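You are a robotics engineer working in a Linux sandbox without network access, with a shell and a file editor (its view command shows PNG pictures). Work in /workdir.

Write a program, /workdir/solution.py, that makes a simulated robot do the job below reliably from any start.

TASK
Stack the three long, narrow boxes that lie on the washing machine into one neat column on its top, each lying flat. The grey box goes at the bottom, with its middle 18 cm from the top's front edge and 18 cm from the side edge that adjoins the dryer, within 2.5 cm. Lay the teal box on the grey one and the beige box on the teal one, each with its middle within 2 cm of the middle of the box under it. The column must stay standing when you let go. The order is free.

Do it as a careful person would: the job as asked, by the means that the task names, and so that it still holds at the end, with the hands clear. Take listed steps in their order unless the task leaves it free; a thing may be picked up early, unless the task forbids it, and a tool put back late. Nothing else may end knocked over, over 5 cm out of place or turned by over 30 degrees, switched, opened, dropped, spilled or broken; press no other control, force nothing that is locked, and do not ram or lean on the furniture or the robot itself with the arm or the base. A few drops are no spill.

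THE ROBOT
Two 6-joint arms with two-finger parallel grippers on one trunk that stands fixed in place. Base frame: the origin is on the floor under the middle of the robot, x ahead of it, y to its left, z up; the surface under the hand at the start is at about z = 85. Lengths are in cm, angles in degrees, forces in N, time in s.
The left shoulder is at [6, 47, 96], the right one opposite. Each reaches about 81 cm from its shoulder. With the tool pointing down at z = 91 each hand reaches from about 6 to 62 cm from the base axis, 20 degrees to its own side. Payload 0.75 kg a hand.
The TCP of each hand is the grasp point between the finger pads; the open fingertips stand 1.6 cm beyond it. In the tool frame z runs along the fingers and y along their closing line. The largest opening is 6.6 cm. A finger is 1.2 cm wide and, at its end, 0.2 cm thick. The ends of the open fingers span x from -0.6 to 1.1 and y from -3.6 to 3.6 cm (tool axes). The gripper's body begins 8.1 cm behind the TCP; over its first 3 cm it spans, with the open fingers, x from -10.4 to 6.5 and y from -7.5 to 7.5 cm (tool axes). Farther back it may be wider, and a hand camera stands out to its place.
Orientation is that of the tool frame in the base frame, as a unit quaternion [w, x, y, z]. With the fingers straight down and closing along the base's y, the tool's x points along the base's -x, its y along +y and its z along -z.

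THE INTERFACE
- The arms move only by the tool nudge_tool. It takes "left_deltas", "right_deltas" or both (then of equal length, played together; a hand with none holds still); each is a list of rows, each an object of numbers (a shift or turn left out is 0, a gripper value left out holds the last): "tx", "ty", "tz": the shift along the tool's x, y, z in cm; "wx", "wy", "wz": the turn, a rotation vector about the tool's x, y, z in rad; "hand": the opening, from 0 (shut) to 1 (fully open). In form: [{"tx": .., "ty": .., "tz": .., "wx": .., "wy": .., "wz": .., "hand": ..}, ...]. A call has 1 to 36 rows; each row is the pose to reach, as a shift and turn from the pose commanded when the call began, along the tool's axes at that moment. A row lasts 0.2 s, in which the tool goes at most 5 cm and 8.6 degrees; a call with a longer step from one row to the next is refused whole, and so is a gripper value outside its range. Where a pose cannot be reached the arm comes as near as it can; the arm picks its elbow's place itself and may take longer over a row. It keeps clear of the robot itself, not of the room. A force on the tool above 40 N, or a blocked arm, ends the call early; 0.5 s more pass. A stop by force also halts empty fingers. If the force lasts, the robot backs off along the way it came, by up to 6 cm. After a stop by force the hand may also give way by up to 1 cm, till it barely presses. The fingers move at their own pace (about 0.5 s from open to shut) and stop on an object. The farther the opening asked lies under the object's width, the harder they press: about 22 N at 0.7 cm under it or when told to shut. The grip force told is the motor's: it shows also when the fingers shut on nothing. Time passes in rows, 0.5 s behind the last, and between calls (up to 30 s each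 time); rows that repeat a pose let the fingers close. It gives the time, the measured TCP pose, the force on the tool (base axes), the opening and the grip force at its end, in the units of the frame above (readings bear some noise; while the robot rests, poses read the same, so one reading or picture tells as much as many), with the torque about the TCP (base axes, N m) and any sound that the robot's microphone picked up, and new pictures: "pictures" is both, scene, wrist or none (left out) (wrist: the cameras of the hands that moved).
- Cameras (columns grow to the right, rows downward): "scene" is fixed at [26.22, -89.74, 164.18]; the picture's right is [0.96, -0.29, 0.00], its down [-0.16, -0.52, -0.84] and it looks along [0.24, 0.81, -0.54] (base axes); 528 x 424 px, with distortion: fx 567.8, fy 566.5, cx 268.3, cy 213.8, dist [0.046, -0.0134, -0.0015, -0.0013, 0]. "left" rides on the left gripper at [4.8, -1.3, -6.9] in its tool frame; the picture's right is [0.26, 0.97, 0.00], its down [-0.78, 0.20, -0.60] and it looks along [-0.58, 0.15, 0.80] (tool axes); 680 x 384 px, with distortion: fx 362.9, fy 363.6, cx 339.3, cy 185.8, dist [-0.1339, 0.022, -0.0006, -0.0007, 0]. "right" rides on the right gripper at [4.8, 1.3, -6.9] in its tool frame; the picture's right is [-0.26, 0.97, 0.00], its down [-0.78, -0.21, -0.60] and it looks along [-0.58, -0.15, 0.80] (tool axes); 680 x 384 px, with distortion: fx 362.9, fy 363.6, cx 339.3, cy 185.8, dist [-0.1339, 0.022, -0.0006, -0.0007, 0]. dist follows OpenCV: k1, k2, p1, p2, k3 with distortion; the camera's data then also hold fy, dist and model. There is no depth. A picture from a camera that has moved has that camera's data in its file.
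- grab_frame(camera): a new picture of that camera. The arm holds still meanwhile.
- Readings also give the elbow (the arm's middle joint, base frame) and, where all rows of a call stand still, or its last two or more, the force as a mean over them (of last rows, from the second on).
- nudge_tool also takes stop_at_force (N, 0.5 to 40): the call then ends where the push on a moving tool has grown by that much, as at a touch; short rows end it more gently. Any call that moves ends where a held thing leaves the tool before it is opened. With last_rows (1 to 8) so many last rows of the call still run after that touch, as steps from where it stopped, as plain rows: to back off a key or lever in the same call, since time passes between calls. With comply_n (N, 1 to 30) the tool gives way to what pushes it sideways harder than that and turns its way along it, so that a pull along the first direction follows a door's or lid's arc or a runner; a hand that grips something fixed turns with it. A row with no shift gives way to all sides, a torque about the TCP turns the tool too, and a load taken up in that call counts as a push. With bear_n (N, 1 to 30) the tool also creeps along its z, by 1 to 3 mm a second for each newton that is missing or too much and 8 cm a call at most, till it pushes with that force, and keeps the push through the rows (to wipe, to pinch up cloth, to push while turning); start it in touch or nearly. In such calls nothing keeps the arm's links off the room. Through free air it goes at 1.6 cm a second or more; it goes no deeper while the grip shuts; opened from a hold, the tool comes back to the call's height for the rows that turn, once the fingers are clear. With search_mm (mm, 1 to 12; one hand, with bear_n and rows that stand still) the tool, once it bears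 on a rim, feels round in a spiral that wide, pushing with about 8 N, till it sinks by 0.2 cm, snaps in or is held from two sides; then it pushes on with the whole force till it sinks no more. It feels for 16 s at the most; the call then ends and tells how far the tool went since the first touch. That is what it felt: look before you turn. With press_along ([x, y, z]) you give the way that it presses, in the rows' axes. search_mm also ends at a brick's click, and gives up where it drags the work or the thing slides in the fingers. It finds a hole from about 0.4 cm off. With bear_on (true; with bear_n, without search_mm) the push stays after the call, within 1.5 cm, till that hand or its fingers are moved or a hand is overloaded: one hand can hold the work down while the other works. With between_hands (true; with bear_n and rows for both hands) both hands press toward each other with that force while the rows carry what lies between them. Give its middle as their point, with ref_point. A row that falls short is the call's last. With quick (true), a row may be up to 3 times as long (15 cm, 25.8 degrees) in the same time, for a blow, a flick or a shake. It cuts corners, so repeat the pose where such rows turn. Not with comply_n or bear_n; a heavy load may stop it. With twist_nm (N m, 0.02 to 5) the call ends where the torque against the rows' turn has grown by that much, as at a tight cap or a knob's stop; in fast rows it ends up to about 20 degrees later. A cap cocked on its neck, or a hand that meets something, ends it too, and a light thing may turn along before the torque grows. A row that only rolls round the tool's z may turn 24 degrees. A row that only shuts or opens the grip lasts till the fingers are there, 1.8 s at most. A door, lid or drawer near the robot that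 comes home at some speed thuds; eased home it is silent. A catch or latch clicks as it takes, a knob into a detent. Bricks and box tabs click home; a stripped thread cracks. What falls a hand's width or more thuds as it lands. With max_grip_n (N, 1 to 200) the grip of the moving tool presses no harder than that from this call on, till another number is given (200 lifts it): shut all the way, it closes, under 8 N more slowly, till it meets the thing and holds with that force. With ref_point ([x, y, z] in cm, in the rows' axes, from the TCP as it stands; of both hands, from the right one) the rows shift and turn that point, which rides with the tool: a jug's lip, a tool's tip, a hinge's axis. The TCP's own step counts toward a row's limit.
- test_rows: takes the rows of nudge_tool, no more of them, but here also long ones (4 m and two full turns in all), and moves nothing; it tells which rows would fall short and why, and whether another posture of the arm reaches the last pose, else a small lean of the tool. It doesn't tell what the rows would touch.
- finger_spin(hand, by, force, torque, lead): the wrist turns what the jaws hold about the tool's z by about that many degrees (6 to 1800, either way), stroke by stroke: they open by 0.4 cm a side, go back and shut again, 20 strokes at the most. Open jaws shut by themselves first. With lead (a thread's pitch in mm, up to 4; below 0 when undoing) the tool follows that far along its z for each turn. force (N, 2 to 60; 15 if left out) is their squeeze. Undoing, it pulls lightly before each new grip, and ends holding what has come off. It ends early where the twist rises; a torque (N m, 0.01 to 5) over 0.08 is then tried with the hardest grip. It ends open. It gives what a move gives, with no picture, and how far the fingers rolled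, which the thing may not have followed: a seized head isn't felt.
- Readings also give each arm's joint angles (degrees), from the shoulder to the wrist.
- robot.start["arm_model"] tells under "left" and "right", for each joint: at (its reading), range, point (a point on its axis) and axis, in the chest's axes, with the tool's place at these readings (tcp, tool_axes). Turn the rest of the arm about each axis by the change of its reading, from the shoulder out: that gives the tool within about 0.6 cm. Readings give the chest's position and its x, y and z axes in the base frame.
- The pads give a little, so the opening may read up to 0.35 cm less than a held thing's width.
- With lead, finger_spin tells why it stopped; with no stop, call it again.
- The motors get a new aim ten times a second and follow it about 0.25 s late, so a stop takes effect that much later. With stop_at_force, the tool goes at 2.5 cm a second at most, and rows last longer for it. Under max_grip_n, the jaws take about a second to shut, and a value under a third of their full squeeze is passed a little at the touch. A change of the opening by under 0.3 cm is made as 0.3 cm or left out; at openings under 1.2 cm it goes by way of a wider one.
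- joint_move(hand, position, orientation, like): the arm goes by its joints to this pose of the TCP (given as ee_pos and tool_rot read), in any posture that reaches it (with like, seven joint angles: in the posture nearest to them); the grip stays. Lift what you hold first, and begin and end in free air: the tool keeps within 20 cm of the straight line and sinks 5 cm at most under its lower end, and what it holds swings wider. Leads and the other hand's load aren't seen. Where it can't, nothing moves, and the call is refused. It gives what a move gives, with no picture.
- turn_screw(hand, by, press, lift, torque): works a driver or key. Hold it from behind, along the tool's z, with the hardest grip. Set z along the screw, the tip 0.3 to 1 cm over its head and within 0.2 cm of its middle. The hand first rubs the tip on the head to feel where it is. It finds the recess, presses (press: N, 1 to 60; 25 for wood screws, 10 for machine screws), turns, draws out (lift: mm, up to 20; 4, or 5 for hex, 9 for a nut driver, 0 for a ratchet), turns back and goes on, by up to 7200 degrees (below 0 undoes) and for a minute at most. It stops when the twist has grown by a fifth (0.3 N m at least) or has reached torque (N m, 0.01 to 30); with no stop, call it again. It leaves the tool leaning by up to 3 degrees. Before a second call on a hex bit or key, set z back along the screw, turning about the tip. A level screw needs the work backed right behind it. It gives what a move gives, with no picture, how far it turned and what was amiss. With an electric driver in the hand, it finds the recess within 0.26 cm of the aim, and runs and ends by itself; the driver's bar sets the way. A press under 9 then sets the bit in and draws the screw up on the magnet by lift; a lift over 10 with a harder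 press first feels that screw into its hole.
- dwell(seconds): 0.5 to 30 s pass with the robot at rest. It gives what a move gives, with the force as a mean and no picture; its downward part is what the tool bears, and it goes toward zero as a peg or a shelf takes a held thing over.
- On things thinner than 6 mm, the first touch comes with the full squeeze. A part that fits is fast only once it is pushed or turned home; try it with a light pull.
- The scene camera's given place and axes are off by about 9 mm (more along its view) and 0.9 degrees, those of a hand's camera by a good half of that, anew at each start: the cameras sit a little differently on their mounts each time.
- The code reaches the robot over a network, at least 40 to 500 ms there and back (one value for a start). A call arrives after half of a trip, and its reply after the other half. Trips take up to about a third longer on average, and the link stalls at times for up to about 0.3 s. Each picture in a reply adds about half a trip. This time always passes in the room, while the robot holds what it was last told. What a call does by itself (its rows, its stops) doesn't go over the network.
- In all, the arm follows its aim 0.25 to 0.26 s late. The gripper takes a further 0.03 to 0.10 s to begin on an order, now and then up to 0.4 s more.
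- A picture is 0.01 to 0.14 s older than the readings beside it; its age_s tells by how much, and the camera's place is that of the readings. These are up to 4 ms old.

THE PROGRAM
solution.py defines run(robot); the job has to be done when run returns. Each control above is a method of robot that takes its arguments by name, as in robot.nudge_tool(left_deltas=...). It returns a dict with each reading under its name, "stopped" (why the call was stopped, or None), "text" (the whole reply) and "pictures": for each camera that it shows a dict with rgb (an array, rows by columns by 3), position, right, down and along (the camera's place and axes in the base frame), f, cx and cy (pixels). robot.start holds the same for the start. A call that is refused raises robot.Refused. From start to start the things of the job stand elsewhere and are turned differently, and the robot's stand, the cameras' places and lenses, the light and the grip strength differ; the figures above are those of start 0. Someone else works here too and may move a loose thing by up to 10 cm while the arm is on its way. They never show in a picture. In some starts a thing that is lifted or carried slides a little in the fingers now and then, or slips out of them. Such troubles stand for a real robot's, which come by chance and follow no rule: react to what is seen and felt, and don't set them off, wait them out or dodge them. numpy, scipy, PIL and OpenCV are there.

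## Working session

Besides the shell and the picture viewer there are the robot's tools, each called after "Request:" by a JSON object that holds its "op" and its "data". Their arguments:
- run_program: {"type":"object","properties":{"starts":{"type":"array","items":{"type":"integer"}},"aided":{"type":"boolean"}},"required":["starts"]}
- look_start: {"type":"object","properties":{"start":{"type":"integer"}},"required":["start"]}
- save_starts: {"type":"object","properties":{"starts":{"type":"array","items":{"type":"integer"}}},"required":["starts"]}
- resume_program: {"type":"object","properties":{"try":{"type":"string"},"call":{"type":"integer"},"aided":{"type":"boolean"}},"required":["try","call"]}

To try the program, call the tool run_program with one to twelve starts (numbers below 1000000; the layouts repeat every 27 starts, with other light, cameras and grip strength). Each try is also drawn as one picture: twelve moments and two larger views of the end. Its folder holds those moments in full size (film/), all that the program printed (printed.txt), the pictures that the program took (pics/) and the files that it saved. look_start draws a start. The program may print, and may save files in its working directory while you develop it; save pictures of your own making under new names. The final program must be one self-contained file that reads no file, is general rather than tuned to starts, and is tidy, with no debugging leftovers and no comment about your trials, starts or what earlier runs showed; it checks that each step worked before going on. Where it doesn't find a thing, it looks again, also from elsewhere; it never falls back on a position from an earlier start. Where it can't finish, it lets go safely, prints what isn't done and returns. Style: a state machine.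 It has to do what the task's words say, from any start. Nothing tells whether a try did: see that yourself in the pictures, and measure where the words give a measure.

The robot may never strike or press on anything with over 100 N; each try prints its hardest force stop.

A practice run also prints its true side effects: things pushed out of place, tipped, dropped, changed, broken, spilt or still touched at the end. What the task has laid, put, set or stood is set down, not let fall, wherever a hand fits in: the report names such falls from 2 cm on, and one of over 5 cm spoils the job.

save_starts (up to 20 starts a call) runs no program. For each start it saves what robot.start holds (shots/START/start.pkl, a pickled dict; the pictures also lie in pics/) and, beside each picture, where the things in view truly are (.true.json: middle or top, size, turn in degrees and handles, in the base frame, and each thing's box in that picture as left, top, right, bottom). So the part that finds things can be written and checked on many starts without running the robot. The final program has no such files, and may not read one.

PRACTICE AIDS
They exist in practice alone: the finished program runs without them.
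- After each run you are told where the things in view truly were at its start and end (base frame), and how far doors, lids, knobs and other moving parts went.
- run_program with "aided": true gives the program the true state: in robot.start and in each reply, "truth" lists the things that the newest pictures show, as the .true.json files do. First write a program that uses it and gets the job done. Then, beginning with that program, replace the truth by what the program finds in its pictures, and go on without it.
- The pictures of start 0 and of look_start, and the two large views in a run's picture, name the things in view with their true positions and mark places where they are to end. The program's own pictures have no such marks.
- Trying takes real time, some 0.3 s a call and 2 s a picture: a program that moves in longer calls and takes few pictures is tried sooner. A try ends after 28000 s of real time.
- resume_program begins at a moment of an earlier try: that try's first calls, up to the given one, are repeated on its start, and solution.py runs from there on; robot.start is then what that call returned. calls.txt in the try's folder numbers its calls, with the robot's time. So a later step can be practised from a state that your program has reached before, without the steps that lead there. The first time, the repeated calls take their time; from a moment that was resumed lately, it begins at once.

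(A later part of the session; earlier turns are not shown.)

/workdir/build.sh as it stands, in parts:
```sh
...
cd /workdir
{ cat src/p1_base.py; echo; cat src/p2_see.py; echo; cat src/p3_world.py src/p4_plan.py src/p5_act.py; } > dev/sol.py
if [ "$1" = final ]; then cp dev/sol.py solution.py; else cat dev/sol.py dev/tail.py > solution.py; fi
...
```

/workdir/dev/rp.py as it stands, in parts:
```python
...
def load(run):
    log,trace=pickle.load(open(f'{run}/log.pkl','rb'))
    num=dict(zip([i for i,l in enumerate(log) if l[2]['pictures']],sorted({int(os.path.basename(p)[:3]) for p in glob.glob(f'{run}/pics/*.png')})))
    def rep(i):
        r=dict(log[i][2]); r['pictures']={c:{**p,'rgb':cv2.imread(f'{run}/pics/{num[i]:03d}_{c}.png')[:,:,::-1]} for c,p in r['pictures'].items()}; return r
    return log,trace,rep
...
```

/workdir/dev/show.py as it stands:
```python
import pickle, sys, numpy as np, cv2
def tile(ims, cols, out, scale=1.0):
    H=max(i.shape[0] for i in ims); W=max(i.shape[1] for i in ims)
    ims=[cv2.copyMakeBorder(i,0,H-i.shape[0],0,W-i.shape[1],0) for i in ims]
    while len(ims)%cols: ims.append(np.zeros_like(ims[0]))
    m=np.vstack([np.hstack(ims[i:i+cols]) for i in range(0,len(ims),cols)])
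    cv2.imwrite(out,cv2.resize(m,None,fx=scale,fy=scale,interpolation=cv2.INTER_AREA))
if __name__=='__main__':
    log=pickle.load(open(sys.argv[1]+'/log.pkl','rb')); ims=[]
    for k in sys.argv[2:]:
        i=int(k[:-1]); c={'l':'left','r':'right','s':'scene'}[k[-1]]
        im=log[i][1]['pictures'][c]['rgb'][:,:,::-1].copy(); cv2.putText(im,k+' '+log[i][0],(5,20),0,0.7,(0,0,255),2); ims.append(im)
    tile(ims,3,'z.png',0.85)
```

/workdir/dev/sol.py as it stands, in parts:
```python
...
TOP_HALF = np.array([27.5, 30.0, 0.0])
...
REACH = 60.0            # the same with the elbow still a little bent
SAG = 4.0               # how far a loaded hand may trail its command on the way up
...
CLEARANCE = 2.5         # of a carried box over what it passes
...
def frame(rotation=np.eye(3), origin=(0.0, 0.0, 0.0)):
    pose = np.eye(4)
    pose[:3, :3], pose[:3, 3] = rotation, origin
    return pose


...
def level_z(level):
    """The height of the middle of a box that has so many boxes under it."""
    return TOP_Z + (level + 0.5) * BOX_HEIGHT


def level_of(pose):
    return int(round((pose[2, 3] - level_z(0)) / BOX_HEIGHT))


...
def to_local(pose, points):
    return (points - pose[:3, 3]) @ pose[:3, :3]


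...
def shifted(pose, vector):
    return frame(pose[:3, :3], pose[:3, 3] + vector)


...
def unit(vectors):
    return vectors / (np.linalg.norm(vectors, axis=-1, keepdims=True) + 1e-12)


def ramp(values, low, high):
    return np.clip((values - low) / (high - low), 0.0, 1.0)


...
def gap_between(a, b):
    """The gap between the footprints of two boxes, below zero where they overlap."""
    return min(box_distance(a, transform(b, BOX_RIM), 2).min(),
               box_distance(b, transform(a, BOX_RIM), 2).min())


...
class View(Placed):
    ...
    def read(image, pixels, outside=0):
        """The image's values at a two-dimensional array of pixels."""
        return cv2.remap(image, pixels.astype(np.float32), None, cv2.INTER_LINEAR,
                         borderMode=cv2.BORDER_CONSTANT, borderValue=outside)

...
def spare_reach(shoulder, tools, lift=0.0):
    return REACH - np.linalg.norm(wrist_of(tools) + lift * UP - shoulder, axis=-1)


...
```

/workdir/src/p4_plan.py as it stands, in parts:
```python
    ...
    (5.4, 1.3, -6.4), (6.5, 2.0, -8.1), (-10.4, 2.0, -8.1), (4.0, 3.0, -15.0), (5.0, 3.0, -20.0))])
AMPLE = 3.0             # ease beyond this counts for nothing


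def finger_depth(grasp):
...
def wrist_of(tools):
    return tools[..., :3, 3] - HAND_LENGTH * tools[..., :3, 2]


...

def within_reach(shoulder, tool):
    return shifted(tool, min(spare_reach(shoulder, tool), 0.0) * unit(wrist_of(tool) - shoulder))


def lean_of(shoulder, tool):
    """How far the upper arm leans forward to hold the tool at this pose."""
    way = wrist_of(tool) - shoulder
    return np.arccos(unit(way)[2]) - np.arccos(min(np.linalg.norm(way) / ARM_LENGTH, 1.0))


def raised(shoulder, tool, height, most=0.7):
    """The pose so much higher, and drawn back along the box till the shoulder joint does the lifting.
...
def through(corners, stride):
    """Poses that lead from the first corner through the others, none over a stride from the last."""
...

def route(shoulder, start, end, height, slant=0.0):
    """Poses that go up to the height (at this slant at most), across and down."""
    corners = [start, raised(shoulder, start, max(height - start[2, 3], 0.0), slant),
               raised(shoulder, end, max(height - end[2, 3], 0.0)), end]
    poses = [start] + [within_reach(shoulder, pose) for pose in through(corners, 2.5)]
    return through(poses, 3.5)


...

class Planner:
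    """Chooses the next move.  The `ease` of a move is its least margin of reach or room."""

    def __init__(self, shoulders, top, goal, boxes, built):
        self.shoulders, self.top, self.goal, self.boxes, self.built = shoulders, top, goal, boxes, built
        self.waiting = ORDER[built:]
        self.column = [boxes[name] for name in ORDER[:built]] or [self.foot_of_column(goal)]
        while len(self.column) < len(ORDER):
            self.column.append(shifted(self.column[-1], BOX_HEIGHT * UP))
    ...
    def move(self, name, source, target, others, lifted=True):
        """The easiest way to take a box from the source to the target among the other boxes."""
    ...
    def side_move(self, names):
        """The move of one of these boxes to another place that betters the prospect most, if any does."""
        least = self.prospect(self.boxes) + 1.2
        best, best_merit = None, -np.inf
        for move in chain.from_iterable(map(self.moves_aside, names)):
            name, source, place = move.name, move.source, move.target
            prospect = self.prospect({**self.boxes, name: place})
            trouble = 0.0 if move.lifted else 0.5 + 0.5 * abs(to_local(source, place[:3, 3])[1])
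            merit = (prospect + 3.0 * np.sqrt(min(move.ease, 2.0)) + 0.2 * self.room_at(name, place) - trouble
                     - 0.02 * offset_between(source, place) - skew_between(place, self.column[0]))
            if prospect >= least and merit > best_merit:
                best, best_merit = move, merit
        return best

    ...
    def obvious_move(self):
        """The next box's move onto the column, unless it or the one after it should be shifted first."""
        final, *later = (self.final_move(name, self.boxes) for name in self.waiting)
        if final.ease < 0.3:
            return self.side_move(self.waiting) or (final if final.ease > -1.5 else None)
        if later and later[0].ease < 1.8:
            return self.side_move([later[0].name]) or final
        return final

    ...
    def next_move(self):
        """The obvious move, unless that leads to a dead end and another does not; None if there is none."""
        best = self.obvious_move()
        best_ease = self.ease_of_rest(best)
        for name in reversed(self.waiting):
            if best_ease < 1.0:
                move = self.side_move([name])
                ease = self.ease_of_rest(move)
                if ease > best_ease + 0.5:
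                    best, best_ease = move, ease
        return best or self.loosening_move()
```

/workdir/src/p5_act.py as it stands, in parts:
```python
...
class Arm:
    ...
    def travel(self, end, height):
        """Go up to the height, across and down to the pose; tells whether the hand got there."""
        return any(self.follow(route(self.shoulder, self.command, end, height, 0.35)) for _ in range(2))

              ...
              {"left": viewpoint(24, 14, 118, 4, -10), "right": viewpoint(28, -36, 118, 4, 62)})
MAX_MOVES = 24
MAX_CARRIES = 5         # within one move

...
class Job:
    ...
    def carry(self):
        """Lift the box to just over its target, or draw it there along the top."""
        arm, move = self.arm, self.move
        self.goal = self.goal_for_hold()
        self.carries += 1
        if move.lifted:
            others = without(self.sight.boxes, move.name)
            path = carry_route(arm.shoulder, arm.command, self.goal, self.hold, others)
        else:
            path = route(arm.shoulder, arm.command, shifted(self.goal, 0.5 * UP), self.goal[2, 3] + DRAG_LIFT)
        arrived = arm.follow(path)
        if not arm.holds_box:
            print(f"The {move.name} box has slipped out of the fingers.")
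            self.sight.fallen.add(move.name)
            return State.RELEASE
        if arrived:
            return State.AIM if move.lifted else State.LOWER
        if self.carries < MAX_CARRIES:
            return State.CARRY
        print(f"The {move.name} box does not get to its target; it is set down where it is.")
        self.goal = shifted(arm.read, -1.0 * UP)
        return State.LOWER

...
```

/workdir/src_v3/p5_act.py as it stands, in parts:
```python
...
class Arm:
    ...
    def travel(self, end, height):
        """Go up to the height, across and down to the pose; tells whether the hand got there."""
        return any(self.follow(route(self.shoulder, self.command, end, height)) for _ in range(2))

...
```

Request:
{"op": "run_program", "data": {"starts": [108,109,26,12], "aided": true}}

```text
start 108: the program ran to its end; ended at 267 s after 188 calls; force stops 3, the hardest at 40 N; side effects: none; picture: runs/019_start108/film.png
truly, at the start (base frame, cm): foil box middle [55.2, 26.7, 87.5], turned 0.0 degrees; washing machine top top [54.5, 15.0, 85.0], turned -90.0 degrees; cling wrap box middle [49.9, -8.2, 87.5], turned 0.0 degrees; baking paper box middle [50.2, 11.5, 87.5], turned 0.0 degrees; washing machine start button middle [26.4, -10.5, 76.0], slid to -0.0 (shut 0.0, open 0.2); washing machine soap drawer middle [34.7, 33.5, 77.0], slid to 0.0 (shut 0.0, open 20.0); washing machine power button middle [26.4, 0.0, 76.0], slid to -0.0 (shut 0.0, open 0.2); washing machine program dial middle [25.6, 15.5, 77.6], turned to 0.0 degrees (shut 0.0, open 315.0); detergent cup middle [75.0, 36.0, 88.5], turned -90.0 degrees; tumble dryer water tank middle [31.8, -29.2, 76.8], slid to 0.0 (shut 0.0, open 20.0)
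truly, at the end (base frame, cm): foil box middle [44.8, 2.7, 87.5], turned -1.0 degrees; washing machine top top [54.5, 15.0, 85.0], turned -90.0 degrees; cling wrap box middle [44.7, 2.8, 92.5], turned -1.0 degrees; baking paper box middle [44.6, 2.7, 97.5], turned 0.0 degrees; washing machine program dial middle [25.6, 15.5, 77.6], turned to 0.0 degrees (shut 0.0, open 315.0)
truly, parts that move: washing machine start button slides from 0 (shut) to 2 (open) mm: -0 at the start, -0 to -0 on the way, -0 at the end; washing machine soap drawer slides from 0 (shut) to 200 (open) mm: 0 at the start, 0 to 0 on the way, 0 at the end; washing machine power button slides from 0 (shut) to 2 (open) mm: -0 at the start, -0 to -0 on the way, -0 at the end; washing machine program dial turns from 0 (shut) to 315 (open) degrees: 0 at the start, 0 to 0 on the way, 0 at the end; tumble dryer water tank slides from 0 (shut) to 200 (open) mm: 0 at the start, 0 to 0 on the way, 0 at the end; washing machine water valve turns from 0 (shut) to 90 (open) degrees: 90 at the start, 90 to 90 on the way, 90 at the end; clothespin box lid turns from 0 (shut) to 100 (open) degrees: -0 at the start, -0 to -0 on the way, -0 at the end; tumble dryer program dial turns from 0 (shut) to 315 (open) degrees: 0 at the start, 0 to 0 on the way, 0 at the end
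5 right teal -> (37.0,-7.9,L0,-12) p25 o-0.0 e3.0
A box is not seen where it was.
13 right teal -> (37.0,-7.9,L0,-12) p33 o-0.0 e3.0
   !! 26 stopped in row 2 (right hand): the held thing left the tool; the commanded pose is now the measured one []
The teal box has slipped out of the fingers.
   sag -3.0 near 18.4 low [0] minx 58.1
31 right teal -> (37.0,-7.9,L0,-12) p33 o-0.0 e3.0
   sag -2.5 near 13.7 low [0, 3, 4, 4, 5, 5, 4, 3] minx 36.3
62 left grey -> (44.9,3.2,L0,0) p33 o-0.0 e2.2
   sag -2.4 near 3.6 low [1, 6, 8, 9, 10, 11, 11, 11, 9, 5, 2] minx 41.5
96 left beige -> (44.8,16.2,L0,0) p33 o-0.0 e2.3
   sag -3.1 near 4.2 low [0, 4, 4, 3] minx 44.7
123 left teal -> (45.1,3.1,L1,-0) p33 o0.8 e2.5
   !! 137 stopped in row 2 (left hand): the force on the tool passed its limit at 40 N (the readings are from after the stop); the commanded pose is now the measured one []
   sag -3.1 near 3.9 low [1, 5] minx 36.8
   !! 139 stopped in row 2 (left hand): the force on the tool passed its limit at 40 N (the readings are from after the stop); the commanded pose is now the measured one []
   sag -0.1 near 7.4 low [11] minx 37.4
   !! 141 stopped in row 2 (left hand): the force on the tool passed its limit at 40 N (the readings are from after the stop); the commanded pose is now the measured one []
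   sag -0.0 near 7.1 low [10] minx 37.8
   sag -2.2 near 2.8 low [10, 8, 8, 8] minx 38.3
157 left beige -> (45.0,3.1,L2,-0) p33 o-0.0 e3.0
   sag -2.1 near 2.8 low [1, 6, 11, 16, 16, 16, 15, 13] minx 41.3
The column stands: grey 0.3 cm off, teal 0.1 cm off, beige 0.1 cm off

start 109: the program ran to its end; ended at 226 s after 135 calls; force stops 4, the hardest at 40 N; side effects: none; picture: runs/019_start109/film.png
truly, at the start (base frame, cm): foil box middle [49.3, 22.2, 87.5], turned 0.0 degrees; washing machine top top [54.5, 10.0, 85.0], turned -90.0 degrees; cling wrap box middle [56.9, -14.8, 87.5], turned 0.0 degrees; baking paper box middle [55.1, 9.7, 87.5], turned 0.0 degrees; washing machine power button middle [26.4, -5.0, 76.0], slid to -0.0 (shut 0.0, open 0.2); washing machine start button middle [26.4, -15.5, 76.0], slid to -0.0 (shut 0.0, open 0.2); washing machine program dial middle [25.6, 10.5, 77.6], turned to 0.0 degrees (shut 0.0, open 315.0); tumble dryer water tank middle [31.8, -34.2, 76.8], slid to 0.0 (shut 0.0, open 20.0)
truly, at the end (base frame, cm): foil box middle [45.0, -2.0, 87.5], turned -16.0 degrees; washing machine top top [54.5, 10.0, 85.0], turned -90.0 degrees; cling wrap box middle [44.9, -1.8, 92.5], turned -16.0 degrees; baking paper box middle [44.8, -1.7, 97.5], turned -17.0 degrees; washing machine program dial middle [25.6, 10.5, 77.6], turned to 0.0 degrees (shut 0.0, open 315.0); washing machine start button middle [26.4, -15.5, 76.0], slid to -0.0 (shut 0.0, open 0.2)
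truly, parts that move: washing machine power button slides from 0 (shut) to 2 (open) mm: -0 at the start, -0 to -0 on the way, -0 at the end; washing machine start button slides from 0 (shut) to 2 (open) mm: -0 at the start, -0 to -0 on the way, -0 at the end; washing machine program dial turns from 0 (shut) to 315 (open) degrees: 0 at the start, 0 to 0 on the way, 0 at the end; tumble dryer water tank slides from 0 (shut) to 200 (open) mm: 0 at the start, 0 to 0 on the way, 0 at the end; washing machine soap drawer slides from 0 (shut) to 200 (open) mm: 0 at the start, 0 to 0 on the way, 0 at the end; washing machine water valve turns from 0 (shut) to 90 (open) degrees: 90 at the start, 90 to 90 on the way, 90 at the end; clothespin box lid turns from 0 (shut) to 100 (open) degrees: -0 at the start, -0 to -0 on the way, -0 at the end; washing machine drum turns from 0 (shut) to 120 (open) degrees: 0 at the start, 0 to 0 on the way, 0 at the end
5 left grey -> (44.8,-1.9,L0,-16) p29 o-0.0 e3.0
   sag -3.1 near 4.2 low [1, 5, 8, 10, 10, 10, 10, 7, 3, 1] minx 42.1
39 right teal -> (36.8,-8.9,L0,-24) p33 o-0.0 e2.3
   sag -2.7 near 2.6 low [1, 4, 4, 4, 4, 5, 4, 3] minx 35.1
70 left teal -> (45.2,-1.8,L1,-16) p33 o-0.0 e2.3
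   !! 85 stopped in row 2 (left hand): the force on the tool passed its limit at 40 N (the readings are from after the stop); the commanded pose is now the measured one []
   sag -4.2 near 2.9 low [1, 6, 7] minx 36.2
   !! 87 stopped in row 2 (left hand): the force on the tool passed its limit at 40 N (the readings are from after the stop); the commanded pose is now the measured one []
   sag -0.1 near 6.8 low [11] minx 37.6
   !! 89 stopped in row 2 (left hand): the force on the tool passed its limit at 40 N (the readings are from after the stop); the commanded pose is now the measured one []
   sag 0.0 near 5.8 low [10] minx 38.9
   !! 91 stopped in row 2 (left hand): the force on the tool passed its limit at 40 N (the readings are from after the stop); the commanded pose is now the measured one []
   sag -0.1 near 5.3 low [10] minx 40.1
   sag -2.5 near 2.8 low [10, 8, 8] minx 41.2
105 left beige -> (45.2,-1.7,L2,-16) p33 o0.8 e2.1
   sag -3.4 near 2.9 low [0, 5, 11, 13, 13, 13, 14, 13] minx 42.3
The column stands: grey 0.3 cm off, teal 0.1 cm off, beige 0.1 cm off

start 26: the program ran to its end; ended at 303 s after 176 calls; force stops 0; side effects: none; picture: runs/019_start26/film.png
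truly, at the start (base frame, cm): foil box middle [51.3, 33.7, 87.5], turned 0.0 degrees; washing machine top top [54.5, 20.0, 85.0], turned -90.0 degrees; cling wrap box middle [58.9, -5.8, 87.5], turned 0.0 degrees; baking paper box middle [52.8, 16.9, 87.5], turned 0.0 degrees; washing machine start button middle [26.4, -5.5, 76.0], slid to -0.0 (shut 0.0, open 0.2); tumble dryer water tank middle [31.8, -24.2, 76.8], slid to 0.0 (shut 0.0, open 20.0); washing machine program dial middle [25.6, 20.5, 77.6], turned to 0.0 degrees (shut 0.0, open 315.0); washing machine soap drawer middle [34.7, 38.5, 77.0], slid to 0.0 (shut 0.0, open 20.0); hand towel middle [40.3, -45.0, 85.8], its own corners [[23.2, -32.5, 79.3], [22.6, -33.3, 80.4], [21.7, -33.7, 81.1], [21.5, -32.9, 84.1]], 24% lying open
truly, at the end (base frame, cm): foil box middle [44.7, 7.8, 87.5], turned -1.0 degrees; washing machine top top [54.5, 20.0, 85.0], turned -90.0 degrees; cling wrap box middle [44.7, 7.7, 92.5], turned -1.0 degrees; baking paper box middle [44.5, 7.6, 97.5], turned -1.0 degrees; washing machine program dial middle [25.6, 20.5, 77.6], turned to 0.0 degrees (shut 0.0, open 315.0); tumble dryer program dial middle [23.6, -42.5, 77.6], turned to 0.0 degrees (shut 0.0, open 315.0); tumble dryer water tank middle [31.8, -24.2, 76.8], slid to 0.0 (shut 0.0, open 20.0)
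truly, parts that move: washing machine start button slides from 0 (shut) to 2 (open) mm: -0 at the start, -0 to -0 on the way, -0 at the end; tumble dryer water tank slides from 0 (shut) to 200 (open) mm: 0 at the start, 0 to 0 on the way, 0 at the end; washing machine program dial turns from 0 (shut) to 315 (open) degrees: 0 at the start, 0 to 0 on the way, 0 at the end; washing machine soap drawer slides from 0 (shut) to 200 (open) mm: 0 at the start, 0 to 0 on the way, 0 at the end; washing machine power button slides from 0 (shut) to 2 (open) mm: -0 at the start, -0 to -0 on the way, -0 at the end; washing machine water valve turns from 0 (shut) to 90 (open) degrees: 90 at the start, 90 to 90 on the way, 90 at the end; clothespin box lid turns from 0 (shut) to 100 (open) degrees: -0 at the start, -0 to -0 on the way, -0 at the end; tumble dryer program dial turns from 0 (shut) to 315 (open) degrees: 0 at the start, 0 to 0 on the way, 0 at the end
5 right teal drag-> (36.7,-6.0,L0,0) p25 o10.5 e3.0
25 right teal -> (36.3,-3.3,L0,0) p25 o-0.0 e3.0
   sag -2.3 near 14.9 low [1, 5, 5, 3] minx 35.1
53 left grey -> (44.2,7.7,L0,0) p0 o-0.0 e3.0
   sag -2.4 near 4.0 low [1, 6, 9, 9, 10, 11, 11, 11, 9, 5, 3] minx 40.6
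87 left beige -> (44.2,20.7,L0,0) p33 o-0.0 e2.5
   sag -2.6 near 4.4 low [1, 4, 4, 3, 3] minx 44.1
115 left teal -> (44.3,7.5,L1,-0) p29 o-0.0 e3.0
   sag -3.1 near 2.7 low [1, 6, 9, 9, 9, 8] minx 36.3
144 left beige -> (44.4,7.7,L2,-1) p29 o-0.0 e3.0
   sag -2.1 near 2.6 low [2, 6, 11, 15, 16, 16, 14, 13] minx 41.2
The column stands: grey 0.1 cm off, teal 0.1 cm off, beige 0.2 cm off

start 12: the program ran to its end; ended at 181 s after 143 calls; force stops 5, the hardest at 46 N; side effects: none; picture: runs/019_start12/film.png
truly, at the start (base frame, cm): foil box middle [51.6, 29.1, 87.5], turned 0.0 degrees; cling wrap box middle [62.7, -9.1, 87.5], turned 0.0 degrees; baking paper box middle [57.3, 17.8, 87.5], turned 0.0 degrees; tumble dryer water tank middle [31.8, -29.2, 76.8], slid to 0.0 (shut 0.0, open 20.0); washing machine program dial middle [25.6, 15.5, 77.6], turned to 0.0 degrees (shut 0.0, open 315.0); washing machine soap drawer middle [34.7, 33.5, 77.0], slid to 0.0 (shut 0.0, open 20.0); hand towel middle [40.3, -50.0, 85.8], its own corners [[23.2, -37.5, 79.3], [22.6, -38.3, 80.4], [21.7, -38.7, 81.1], [21.5, -37.9, 84.1]], 24% lying open; washing machine water valve middle [77.7, -6.0, 104.0], turned to 90.0 degrees (shut 0.0, open 90.0)
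truly, at the end (base frame, cm): foil box middle [44.6, 1.9, 87.5], turned 1.0 degrees; washing machine top top [54.5, 15.0, 85.0], turned -90.0 degrees; cling wrap box middle [44.5, 1.9, 92.5], turned 1.0 degrees; baking paper box middle [44.3, 1.9, 97.5], turned 1.0 degrees; washing machine program dial middle [25.6, 15.5, 77.6], turned to 0.0 degrees (shut 0.0, open 315.0)
truly, parts that move: tumble dryer water tank slides from 0 (shut) to 200 (open) mm: 0 at the start, 0 to 0 on the way, 0 at the end; washing machine program dial turns from 0 (shut) to 315 (open) degrees: 0 at the start, 0 to 0 on the way, 0 at the end; washing machine soap drawer slides from 0 (shut) to 200 (open) mm: 0 at the start, 0 to 0 on the way, 0 at the end; washing machine water valve turns from 0 (shut) to 90 (open) degrees: 90 at the start, 90 to 90 on the way, 90 at the end; washing machine start button slides from 0 (shut) to 2 (open) mm: -0 at the start, -0 to -0 on the way, -0 at the end; washing machine power button slides from 0 (shut) to 2 (open) mm: -0 at the start, -0 to -0 on the way, -0 at the end; clothespin box lid turns from 0 (shut) to 100 (open) degrees: -0 at the start, -0 to -0 on the way, -0 at the end; tumble dryer program dial turns from 0 (shut) to 315 (open) degrees: 0 at the start, 0 to 0 on the way, 0 at the end
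5 right teal -> (36.3,-8.1,L0,-12) p33 o0.8 e0.0
   !! 19 stopped in row 2 (right hand): the force on the tool passed its limit at 40 N (the readings are from after the stop); the commanded pose is now the measured one []
   sag -0.4 near 22.3 low [3] minx 62.2
   !! 21 stopped in row 2 (right hand): the force on the tool passed its limit at 40 N (the readings are from after the stop); the commanded pose is now the measured one []
   sag -1.1 near 22.9 low [4] minx 60.4
   !! 23 stopped in row 2 (right hand): the force on the tool passed its limit at 46 N (the readings are from after the stop); the commanded pose is now the measured one []
   sag -0.0 near 22.6 low [5] minx 58.6
   !! 25 stopped in row 2 (right hand): the force on the tool passed its limit at 40 N (the readings are from after the stop); the commanded pose is now the measured one []
   sag -0.1 near 22.3 low [4] minx 56.6
   sag -2.3 near 21.3 low [4, 1, 2, 4, 5, 3] minx 35.4
43 left grey -> (44.3,2.9,L0,0) p25 o-0.0 e3.0
   sag -2.4 near 3.1 low [1, 6, 9, 10, 11, 11, 11, 11, 9, 5, 2] minx 40.6
79 left teal -> (44.1,1.8,L1,2) p33 o-0.0 e2.3
   !! 94 stopped in row 2 (left hand): the force on the tool passed its limit at 40 N (the readings are from after the stop); the commanded pose is now the measured one []
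   sag -3.2 near 2.0 low [1, 6, 8] minx 36.4
   sag -2.1 near 2.9 low [11, 9, 9, 8] minx 37.4
110 left beige -> (44.1,1.9,L2,1) p33 o-0.0 e2.8
   sag -2.8 near 3.1 low [1, 5, 10, 13, 14, 14, 15, 16, 15, 13] minx 40.7
The column stands: grey 1.1 cm off, teal 0.1 cm off, beige 0.3 cm off
```

```bash
cd /workdir && python3 dev/lg.py 019_start108 134 144 | cut -c1-170; python3 dev/lg.py 019_start109 82 93 | cut -c1-170;  python3 dev/lg.py 019_start12 17 29 | cut -c1-170; cd dev; cat > fs.py <<'E'
from rp import *
R=[]
for run in sorted(glob.glob('../runs/019*')):
    log,trace=pickle.load(open(f'{run}/log.pkl','rb'))
    for name,kw,rep in log:
        if name!='nudge_tool': continue
        h='left' if 'left_deltas' in kw else 'right'
        if len(kw[h+'_deltas'])!=2: continue
        w,x,y,z=rep[h+'_tool_rot']; T=frame(Rotation.from_quat([x,y,z,w]).as_matrix(),rep[h+'_ee_pos'])
        R.append((spare_reach(np.array([6,47 if h=='left' else -47,96.]),T),np.linalg.norm(rep[h+'_ft_force']),'force' in (rep['stopped'] or '')))
R=np.array(R)
for a,b in zip([-2,0,1,2,3,4,6,9],[0,1,2,3,4,6,9,30]):
    r=R[(R[:,0]>=a)&(R[:,0]<b)]
    if len(r): print(a,b,len(r),np.percentile(r[:,1],[50,100]).round(),int(r[:,2].sum()))
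E
python3 fs.py
```

```text
134 0s right g[44.8, 2.8, 87.5]y-1t0 t[36.7, -7.7, 87.5]y-12t0 b[44.8, 15.7, 87.5]y0t0 GRASP
135 199s l n2 cmd [36.02 -7.25 92.87] read-cmd [-0.04  0.37 -3.1 ] [2.89 0.69 0.33] op 4.91 F [ -4.   9. -11.] sp 2.5  
136 200s l n2 cmd [36.02 -7.25 97.6 ] read-cmd [-0.06  0.18 -3.07] [3.02 0.65 0.24] op 4.91 F [ -3.  10. -11.] sp 1.2  
137 202s l n2 cmd [37.08 -5.13 99.97] read-cmd [-0.46 -0.45 -3.18] [ 3.04  1.01 -0.29] op 4.91 F [-14.  33. -10.] sp 1.6 stopped in row 2 (left hand):  CARRY
138 203s l n2 cmd [36.62 -5.58 99.97] read-cmd [-0.06 -0.13 -0.06] [ 0.15  0.1  -0.08] op 4.91 F [-13.  34. -12.] sp 0.4  
139 204s l n2 cmd [38.5  -2.02 99.97] read-cmd [-1.46 -2.5  -2.58] [ 3.    1.9  -2.26] op 4.91 F [-13.  32. -11.] sp 2.7 stopped in row 2 (left hand):  CARRY
140 205s l n2 cmd [37.04 -4.52 99.97] read-cmd [-0.05 -0.01 -0.04] [-0.03 -0.    0.11] op 4.91 F [-14.  35. -11.] sp 0.3  
141 206s l n2 cmd [39.17 -0.6  99.97] read-cmd [-1.58 -2.46 -2.56] [ 3.3   2.56 -2.4 ] op 4.91 F [-13.  30. -11.] sp 3.1 stopped in row 2 (left hand):  CARRY
142 207s l n2 cmd [37.59 -3.06 99.97] read-cmd [-0.15 -0.21 -0.1 ] [ 0.14 -0.   -0.08] op 4.91 F [-10.  27. -10.] sp 0.7  
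143 208s l n2 cmd [40.07  1.2  99.97] read-cmd [-0.32 -0.58 -2.17] [ 2.05  1.14 -0.28] op 4.91 F [ 14. -30.   2.] sp 4.1  
144 209s l n2 cmd [42.31  3.33 97.97] read-cmd [-0.18 -0.35 -1.37] [ 1.3   0.55 -0.3 ] op 4.91 F [ 12. -20.   2.] sp 6.0  
82 144s l n2 cmd [36.27 -9.43 94.13] read-cmd [-0.12  0.43 -3.4 ] [3.45 0.67 0.28] op 4.90 F [-7. 16. -8.] sp 2.5  
83 146s l n2 cmd [36.27 -9.43 98.31] read-cmd [-0.09  0.15 -3.31] [3.21 0.58 0.2 ] op 4.90 F [ -7.  19. -10.] sp 1.3  
84 147s l n2 cmd [ 37.64  -7.84 100.4 ] read-cmd [-0.13 -0.37 -4.17] [ 3.9   1.03 -0.11] op 4.90 F [ 14. -32.   2.] sp 1.2  
85 148s l n2 cmd [ 40.37  -4.64 100.4 ] read-cmd [-2.73 -2.98 -4.31] [ 3.83  1.59 -2.76] op 4.90 F [-13.  31.  -9.] sp 2.4 stopped in row 2 (left hand):  CARRY
86 149s l n2 cmd [ 37.62  -7.58 100.38] read-cmd [-0.02  0.06 -0.14] [-0.1  -0.09 -0.14] op 4.90 F [-13.  32. -11.] sp 0.0  
87 151s l n2 cmd [ 40.38  -4.53 100.4 ] read-cmd [-1.37 -1.53 -2.72] [ 3.01  1.88 -1.48] op 4.90 F [-14.  30. -10.] sp 1.7 stopped in row 2 (left hand):  CARRY
88 152s l n2 cmd [ 39.01  -6.06 100.4 ] read-cmd [-0.09 -0.05  0.  ] [-0.  0. -0.] op 4.90 F [-13.  31. -11.] sp 0.0  
89 154s l n2 cmd [ 41.74  -2.99 100.4 ] read-cmd [-1.59 -1.97 -2.98] [ 4.08  2.56 -1.76] op 4.90 F [-15.  31. -10.] sp 2.3 stopped in row 2 (left hand):  CARRY
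90 155s l n2 cmd [ 40.14  -4.94 100.39] read-cmd [ 0.02  0.01 -0.07] [ 0.06  0.   -0.22] op 4.90 F [-15.  30. -11.] sp 0.0  
91 156s l n2 cmd [ 43.11  -1.45 100.4 ] read-cmd [-1.75 -2.28 -3.01] [ 5.05  3.55 -1.78] op 4.90 F [-15.  26.  -9.] sp 3.3 stopped in row 2 (left hand):  CARRY
92 158s l n2 cmd [ 41.36  -3.73 100.4 ] read-cmd [-0.12  0.01 -0.01] [0.13 0.12 0.05] op 4.90 F [-16.  31. -12.] sp 0.4  
93 159s l n2 cmd [ 43.11  -1.45 100.4 ] read-cmd [-0.15 -0.48 -2.53] [ 2.39  1.55 -0.06] op 4.90 F [ 17. -30.   2.] sp 3.3  
17 0s left g[51.6, 29.1, 87.5]y0t0 t[62.7, -9.1, 87.5]y0t0 b[57.3, 17.8, 87.5]y0t0 GRASP
18 32s r n2 cmd [61.9  -9.44 92.65] read-cmd [-0.14  0.16 -0.4 ] [-0.05  0.51 -0.04] op 4.90 F [-23. -19.  -6.] sp 0.0  
19 33s r n2 cmd [59.51 -9.22 95.11] read-cmd [ 0.67 -0.43 -4.18] [-1.91  3.04  0.06] op 4.90 F [-22. -20.  -6.] sp 0.9 stopped in row 2 (right hand): CARRY
20 34s r n2 cmd [59.84 -9.94 94.98] read-cmd [ 0.12 -0.06 -1.06] [-0.46  0.62 -0.01] op 4.90 F [-15. -13.  -7.] sp 0.0  
21 35s r n2 cmd [55.58 -9.28 95.11] read-cmd [ 2.54 -0.69 -3.57] [-1.92  3.03  0.51] op 4.90 F [-22. -20.  -5.] sp 2.5 stopped in row 2 (right hand): CARRY
22 36s r n2 cmd [58.12 -9.97 95.11] read-cmd [ 0.08  0.03 -0.03] [0.09 0.11 0.14] op 4.90 F [-23. -21.  -6.] sp 0.1  
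23 37s r n2 cmd [53.47 -9.5  95.11] read-cmd [ 2.77 -0.42 -3.68] [-2.72  3.6   0.51] op 4.97 F [-21. -21.  -5.] sp 3.2 stopped in row 2 (right hand): CARRY
24 38s r n2 cmd [56.24 -9.92 95.11] read-cmd [ 0.01 -0.   -0.1 ] [ 0.36 -0.02 -0.04] op 4.97 F [-24. -23.  -7.] sp 0.2  
25 40s r n2 cmd [51.49 -9.41 95.11] read-cmd [ 2.48 -0.59 -3.57] [-2.48  3.54  0.25] op 4.97 F [-21. -21.  -5.] sp 3.5 stopped in row 2 (right hand): CARRY
26 40s r n2 cmd [ 53.97 -10.    95.11] read-cmd [ 0.05  0.04 -0.06] [0.09 0.12 0.13] op 4.97 F [-23. -22.  -6.] sp 0.9  
27 42s r n2 cmd [49.19 -9.41 95.11] read-cmd [ 0.21  0.02 -2.33] [-1.62  2.14  0.13] op 4.97 F [19. 22. -1.] sp 4.4  
28 42s r n2 cmd [44.42 -8.81 95.11] read-cmd [ 0.08  0.05 -2.17] [-1.79  1.88  0.13] op 4.97 F [15. 20. -2.] sp 7.5  
29 44s r n2 cmd [39.64 -8.22 95.11] read-cmd [ 0.06 -0.   -1.9 ] [-2.18  1.23 -0.18] op 4.97 F [11. 19. -4.] sp 10.1  
-2 0 2 [26. 31.] 0
0 1 14 [35. 39.] 2
1 2 18 [35. 41.] 10
2 3 7 [19. 36.] 0
3 4 19 [10. 33.] 0
4 6 32 [12. 31.] 0
6 9 32 [19. 26.] 0
9 30 69 [12. 25.] 0
```

```bash
cd /workdir && python3 - <<'E'
p='src/p4_plan.py'; s=open(p).read()
old=s[s.index('def within_reach'):s.index('def lean_of')]
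new='''def within_reach(shoulder, tool, spare=0.0):
    """The pose drawn toward the shoulder, at the same height, till so much reach is to spare."""
    way = wrist_of(tool) - shoulder
    excess = np.linalg.norm(way[:2]) - np.sqrt((REACH - spare) ** 2 - way[2] ** 2)
    return shifted(tool, -max(excess, 0.0) * unit(way * [1, 1, 0]))


'''
s=s.replace(old,new)
old=s[s.index('def route('):s.index('class Planner')]
new='''def route(shoulder, start, end, height, slant=0.35):
    """Poses that go up to the height (at this slant at most), across and down.

    Between its ends the route keeps the elbow bent: in a straight arm, friction reads as a great force.
    """
    corners = [start, raised(shoulder, start, max(height - start[2, 3], 0.0), slant),
               raised(shoulder, end, max(height - end[2, 3], 0.0)), end]
    poses = [start]
    for pose in through(corners, 2.5):
        from_ends = min(np.linalg.norm((pose - corner)[:3, 3]) for corner in (start, end))
        poses.append(within_reach(shoulder, pose, 3.5 * ramp(from_ends, 5.0, 11.0)))
    return through(poses, 3.5)


def carry_route(shoulder, start, goal, hold, top, others):
    """The lowest route to just over the goal on which the box (at `hold` in the tool frame) clears the others.

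    Near the top's front edge the box goes straight up, so that it would not fall over the edge.
    """
    from_front = to_local(top, start[:3, 3])[0] + TOP_HALF[0]
    slant, level = 0.35 * ramp(from_front, 9.0, 14.0), level_of(goal @ hold)
    while True:
        height = level_z(level) + (goal - goal @ hold)[2, 3] + SAG + CLEARANCE
        path = route(shoulder, start, raised(shoulder, goal, CLEARANCE), height, slant)
        if all(gap_between(tool @ hold, other) > (1.5 if level_of(other) == level else 6.5)
               for other in others if level_of(other) >= level for tool in path):
            return path
        level += 1


'''
s=s.replace(old,new)
s=s.replace("""AMPLE = 3.0             # ease beyond this counts for nothing
""","""AMPLE = 3.0             # ease beyond this counts for nothing
TIGHT = 1.2             # a move with less ease is made only for want of another
""")
s=s.replace("""            trouble = 0.0 if move.lifted else 0.5 + 0.5 * abs(to_local(source, place[:3, 3])[1])
""","""            trouble = 0.0 if move.lifted else 0.5 + 0.5 * abs(to_local(source, place[:3, 3])[1])
            trouble += 4 * AMPLE * (move.ease < TIGHT)
""")
s=s.replace("if final.ease < 0.3:","if final.ease < TIGHT:").replace("if best_ease < 1.0:","if best_ease < TIGHT:")
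open(p,'w').write(s)
p='src/p5_act.py'; s=open(p).read()
s=s.replace("route(self.shoulder, self.command, end, height, 0.35)) for","route(self.shoulder, self.command, end, height)) for")
s=s.replace("self.goal, self.hold, others)","self.goal, self.hold, self.sight.top, others)")
s=s.replace("MAX_CARRIES = 5 ","MAX_CARRIES = 8 ")
s=s.replace("MAX_MOVES = 24","MAX_MOVES = 30")
open(p,'w').write(s)
E
./build.sh; cd dev; export OMP_NUM_THREADS=1; python3 t2.py; echo; time timeout 570 python3 t3.py 0.8 6
```

```text
1469 solution.py
0 True 5 2.2 | 1 True 3 1.6 | 2 True 4 3.0 | 3 True 5 2.7 | 4 True 5 3.0 | 5 True 4 2.5 | 6 True 4 3.0 | 7 True 5 2.7 | 8 True 3 1.6 | 9 True 5 3.0 | 10 True 4 1.6 | 11 True 6 2.3 | 12 True 5 2.4 | 13 True 3 1.6 | 14 True 4 2.4 | 15 True 5 1.8 | 16 True 5 2.2 | 17 True 4 2.3 | 18 True 4 1.6 | 19 True 3 2.0 | 20 True 4 3.0 | 21 True 5 1.7 | 22 True 5 2.4 | 23 True 5 2.2 | 24 True 5 3.0 | 25 True 5 2.7 | 26 True 6 2.3 | 
11 True [50.  3.] [(68, 37, 0, 10), (67, -12, 0, 0), (68, 13, 0, 0)] [40.5, 19.7, 15.8] 
     r:t~>(59,-12)y0[p25 o10 e3.0] r:t>(42,-6)y-12[p29 o-0 e3.0] l:t>(42,26)y-12[p33 o1 e1.4] l:gy-8[p29 o-0 e3.0] l:b~>(64,13)y0[p25 o10 e2.9] l:b~>(57,17)y0[p25 o10 e1.6] l:t[p33 o-0 e2.8] l:b[p33 o1 e1.5]
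0 162 [ 0  0  0 14 54 82  8  3  1]
real	1m8.260s
user	2m9.854s
sys	0m0.240s
```

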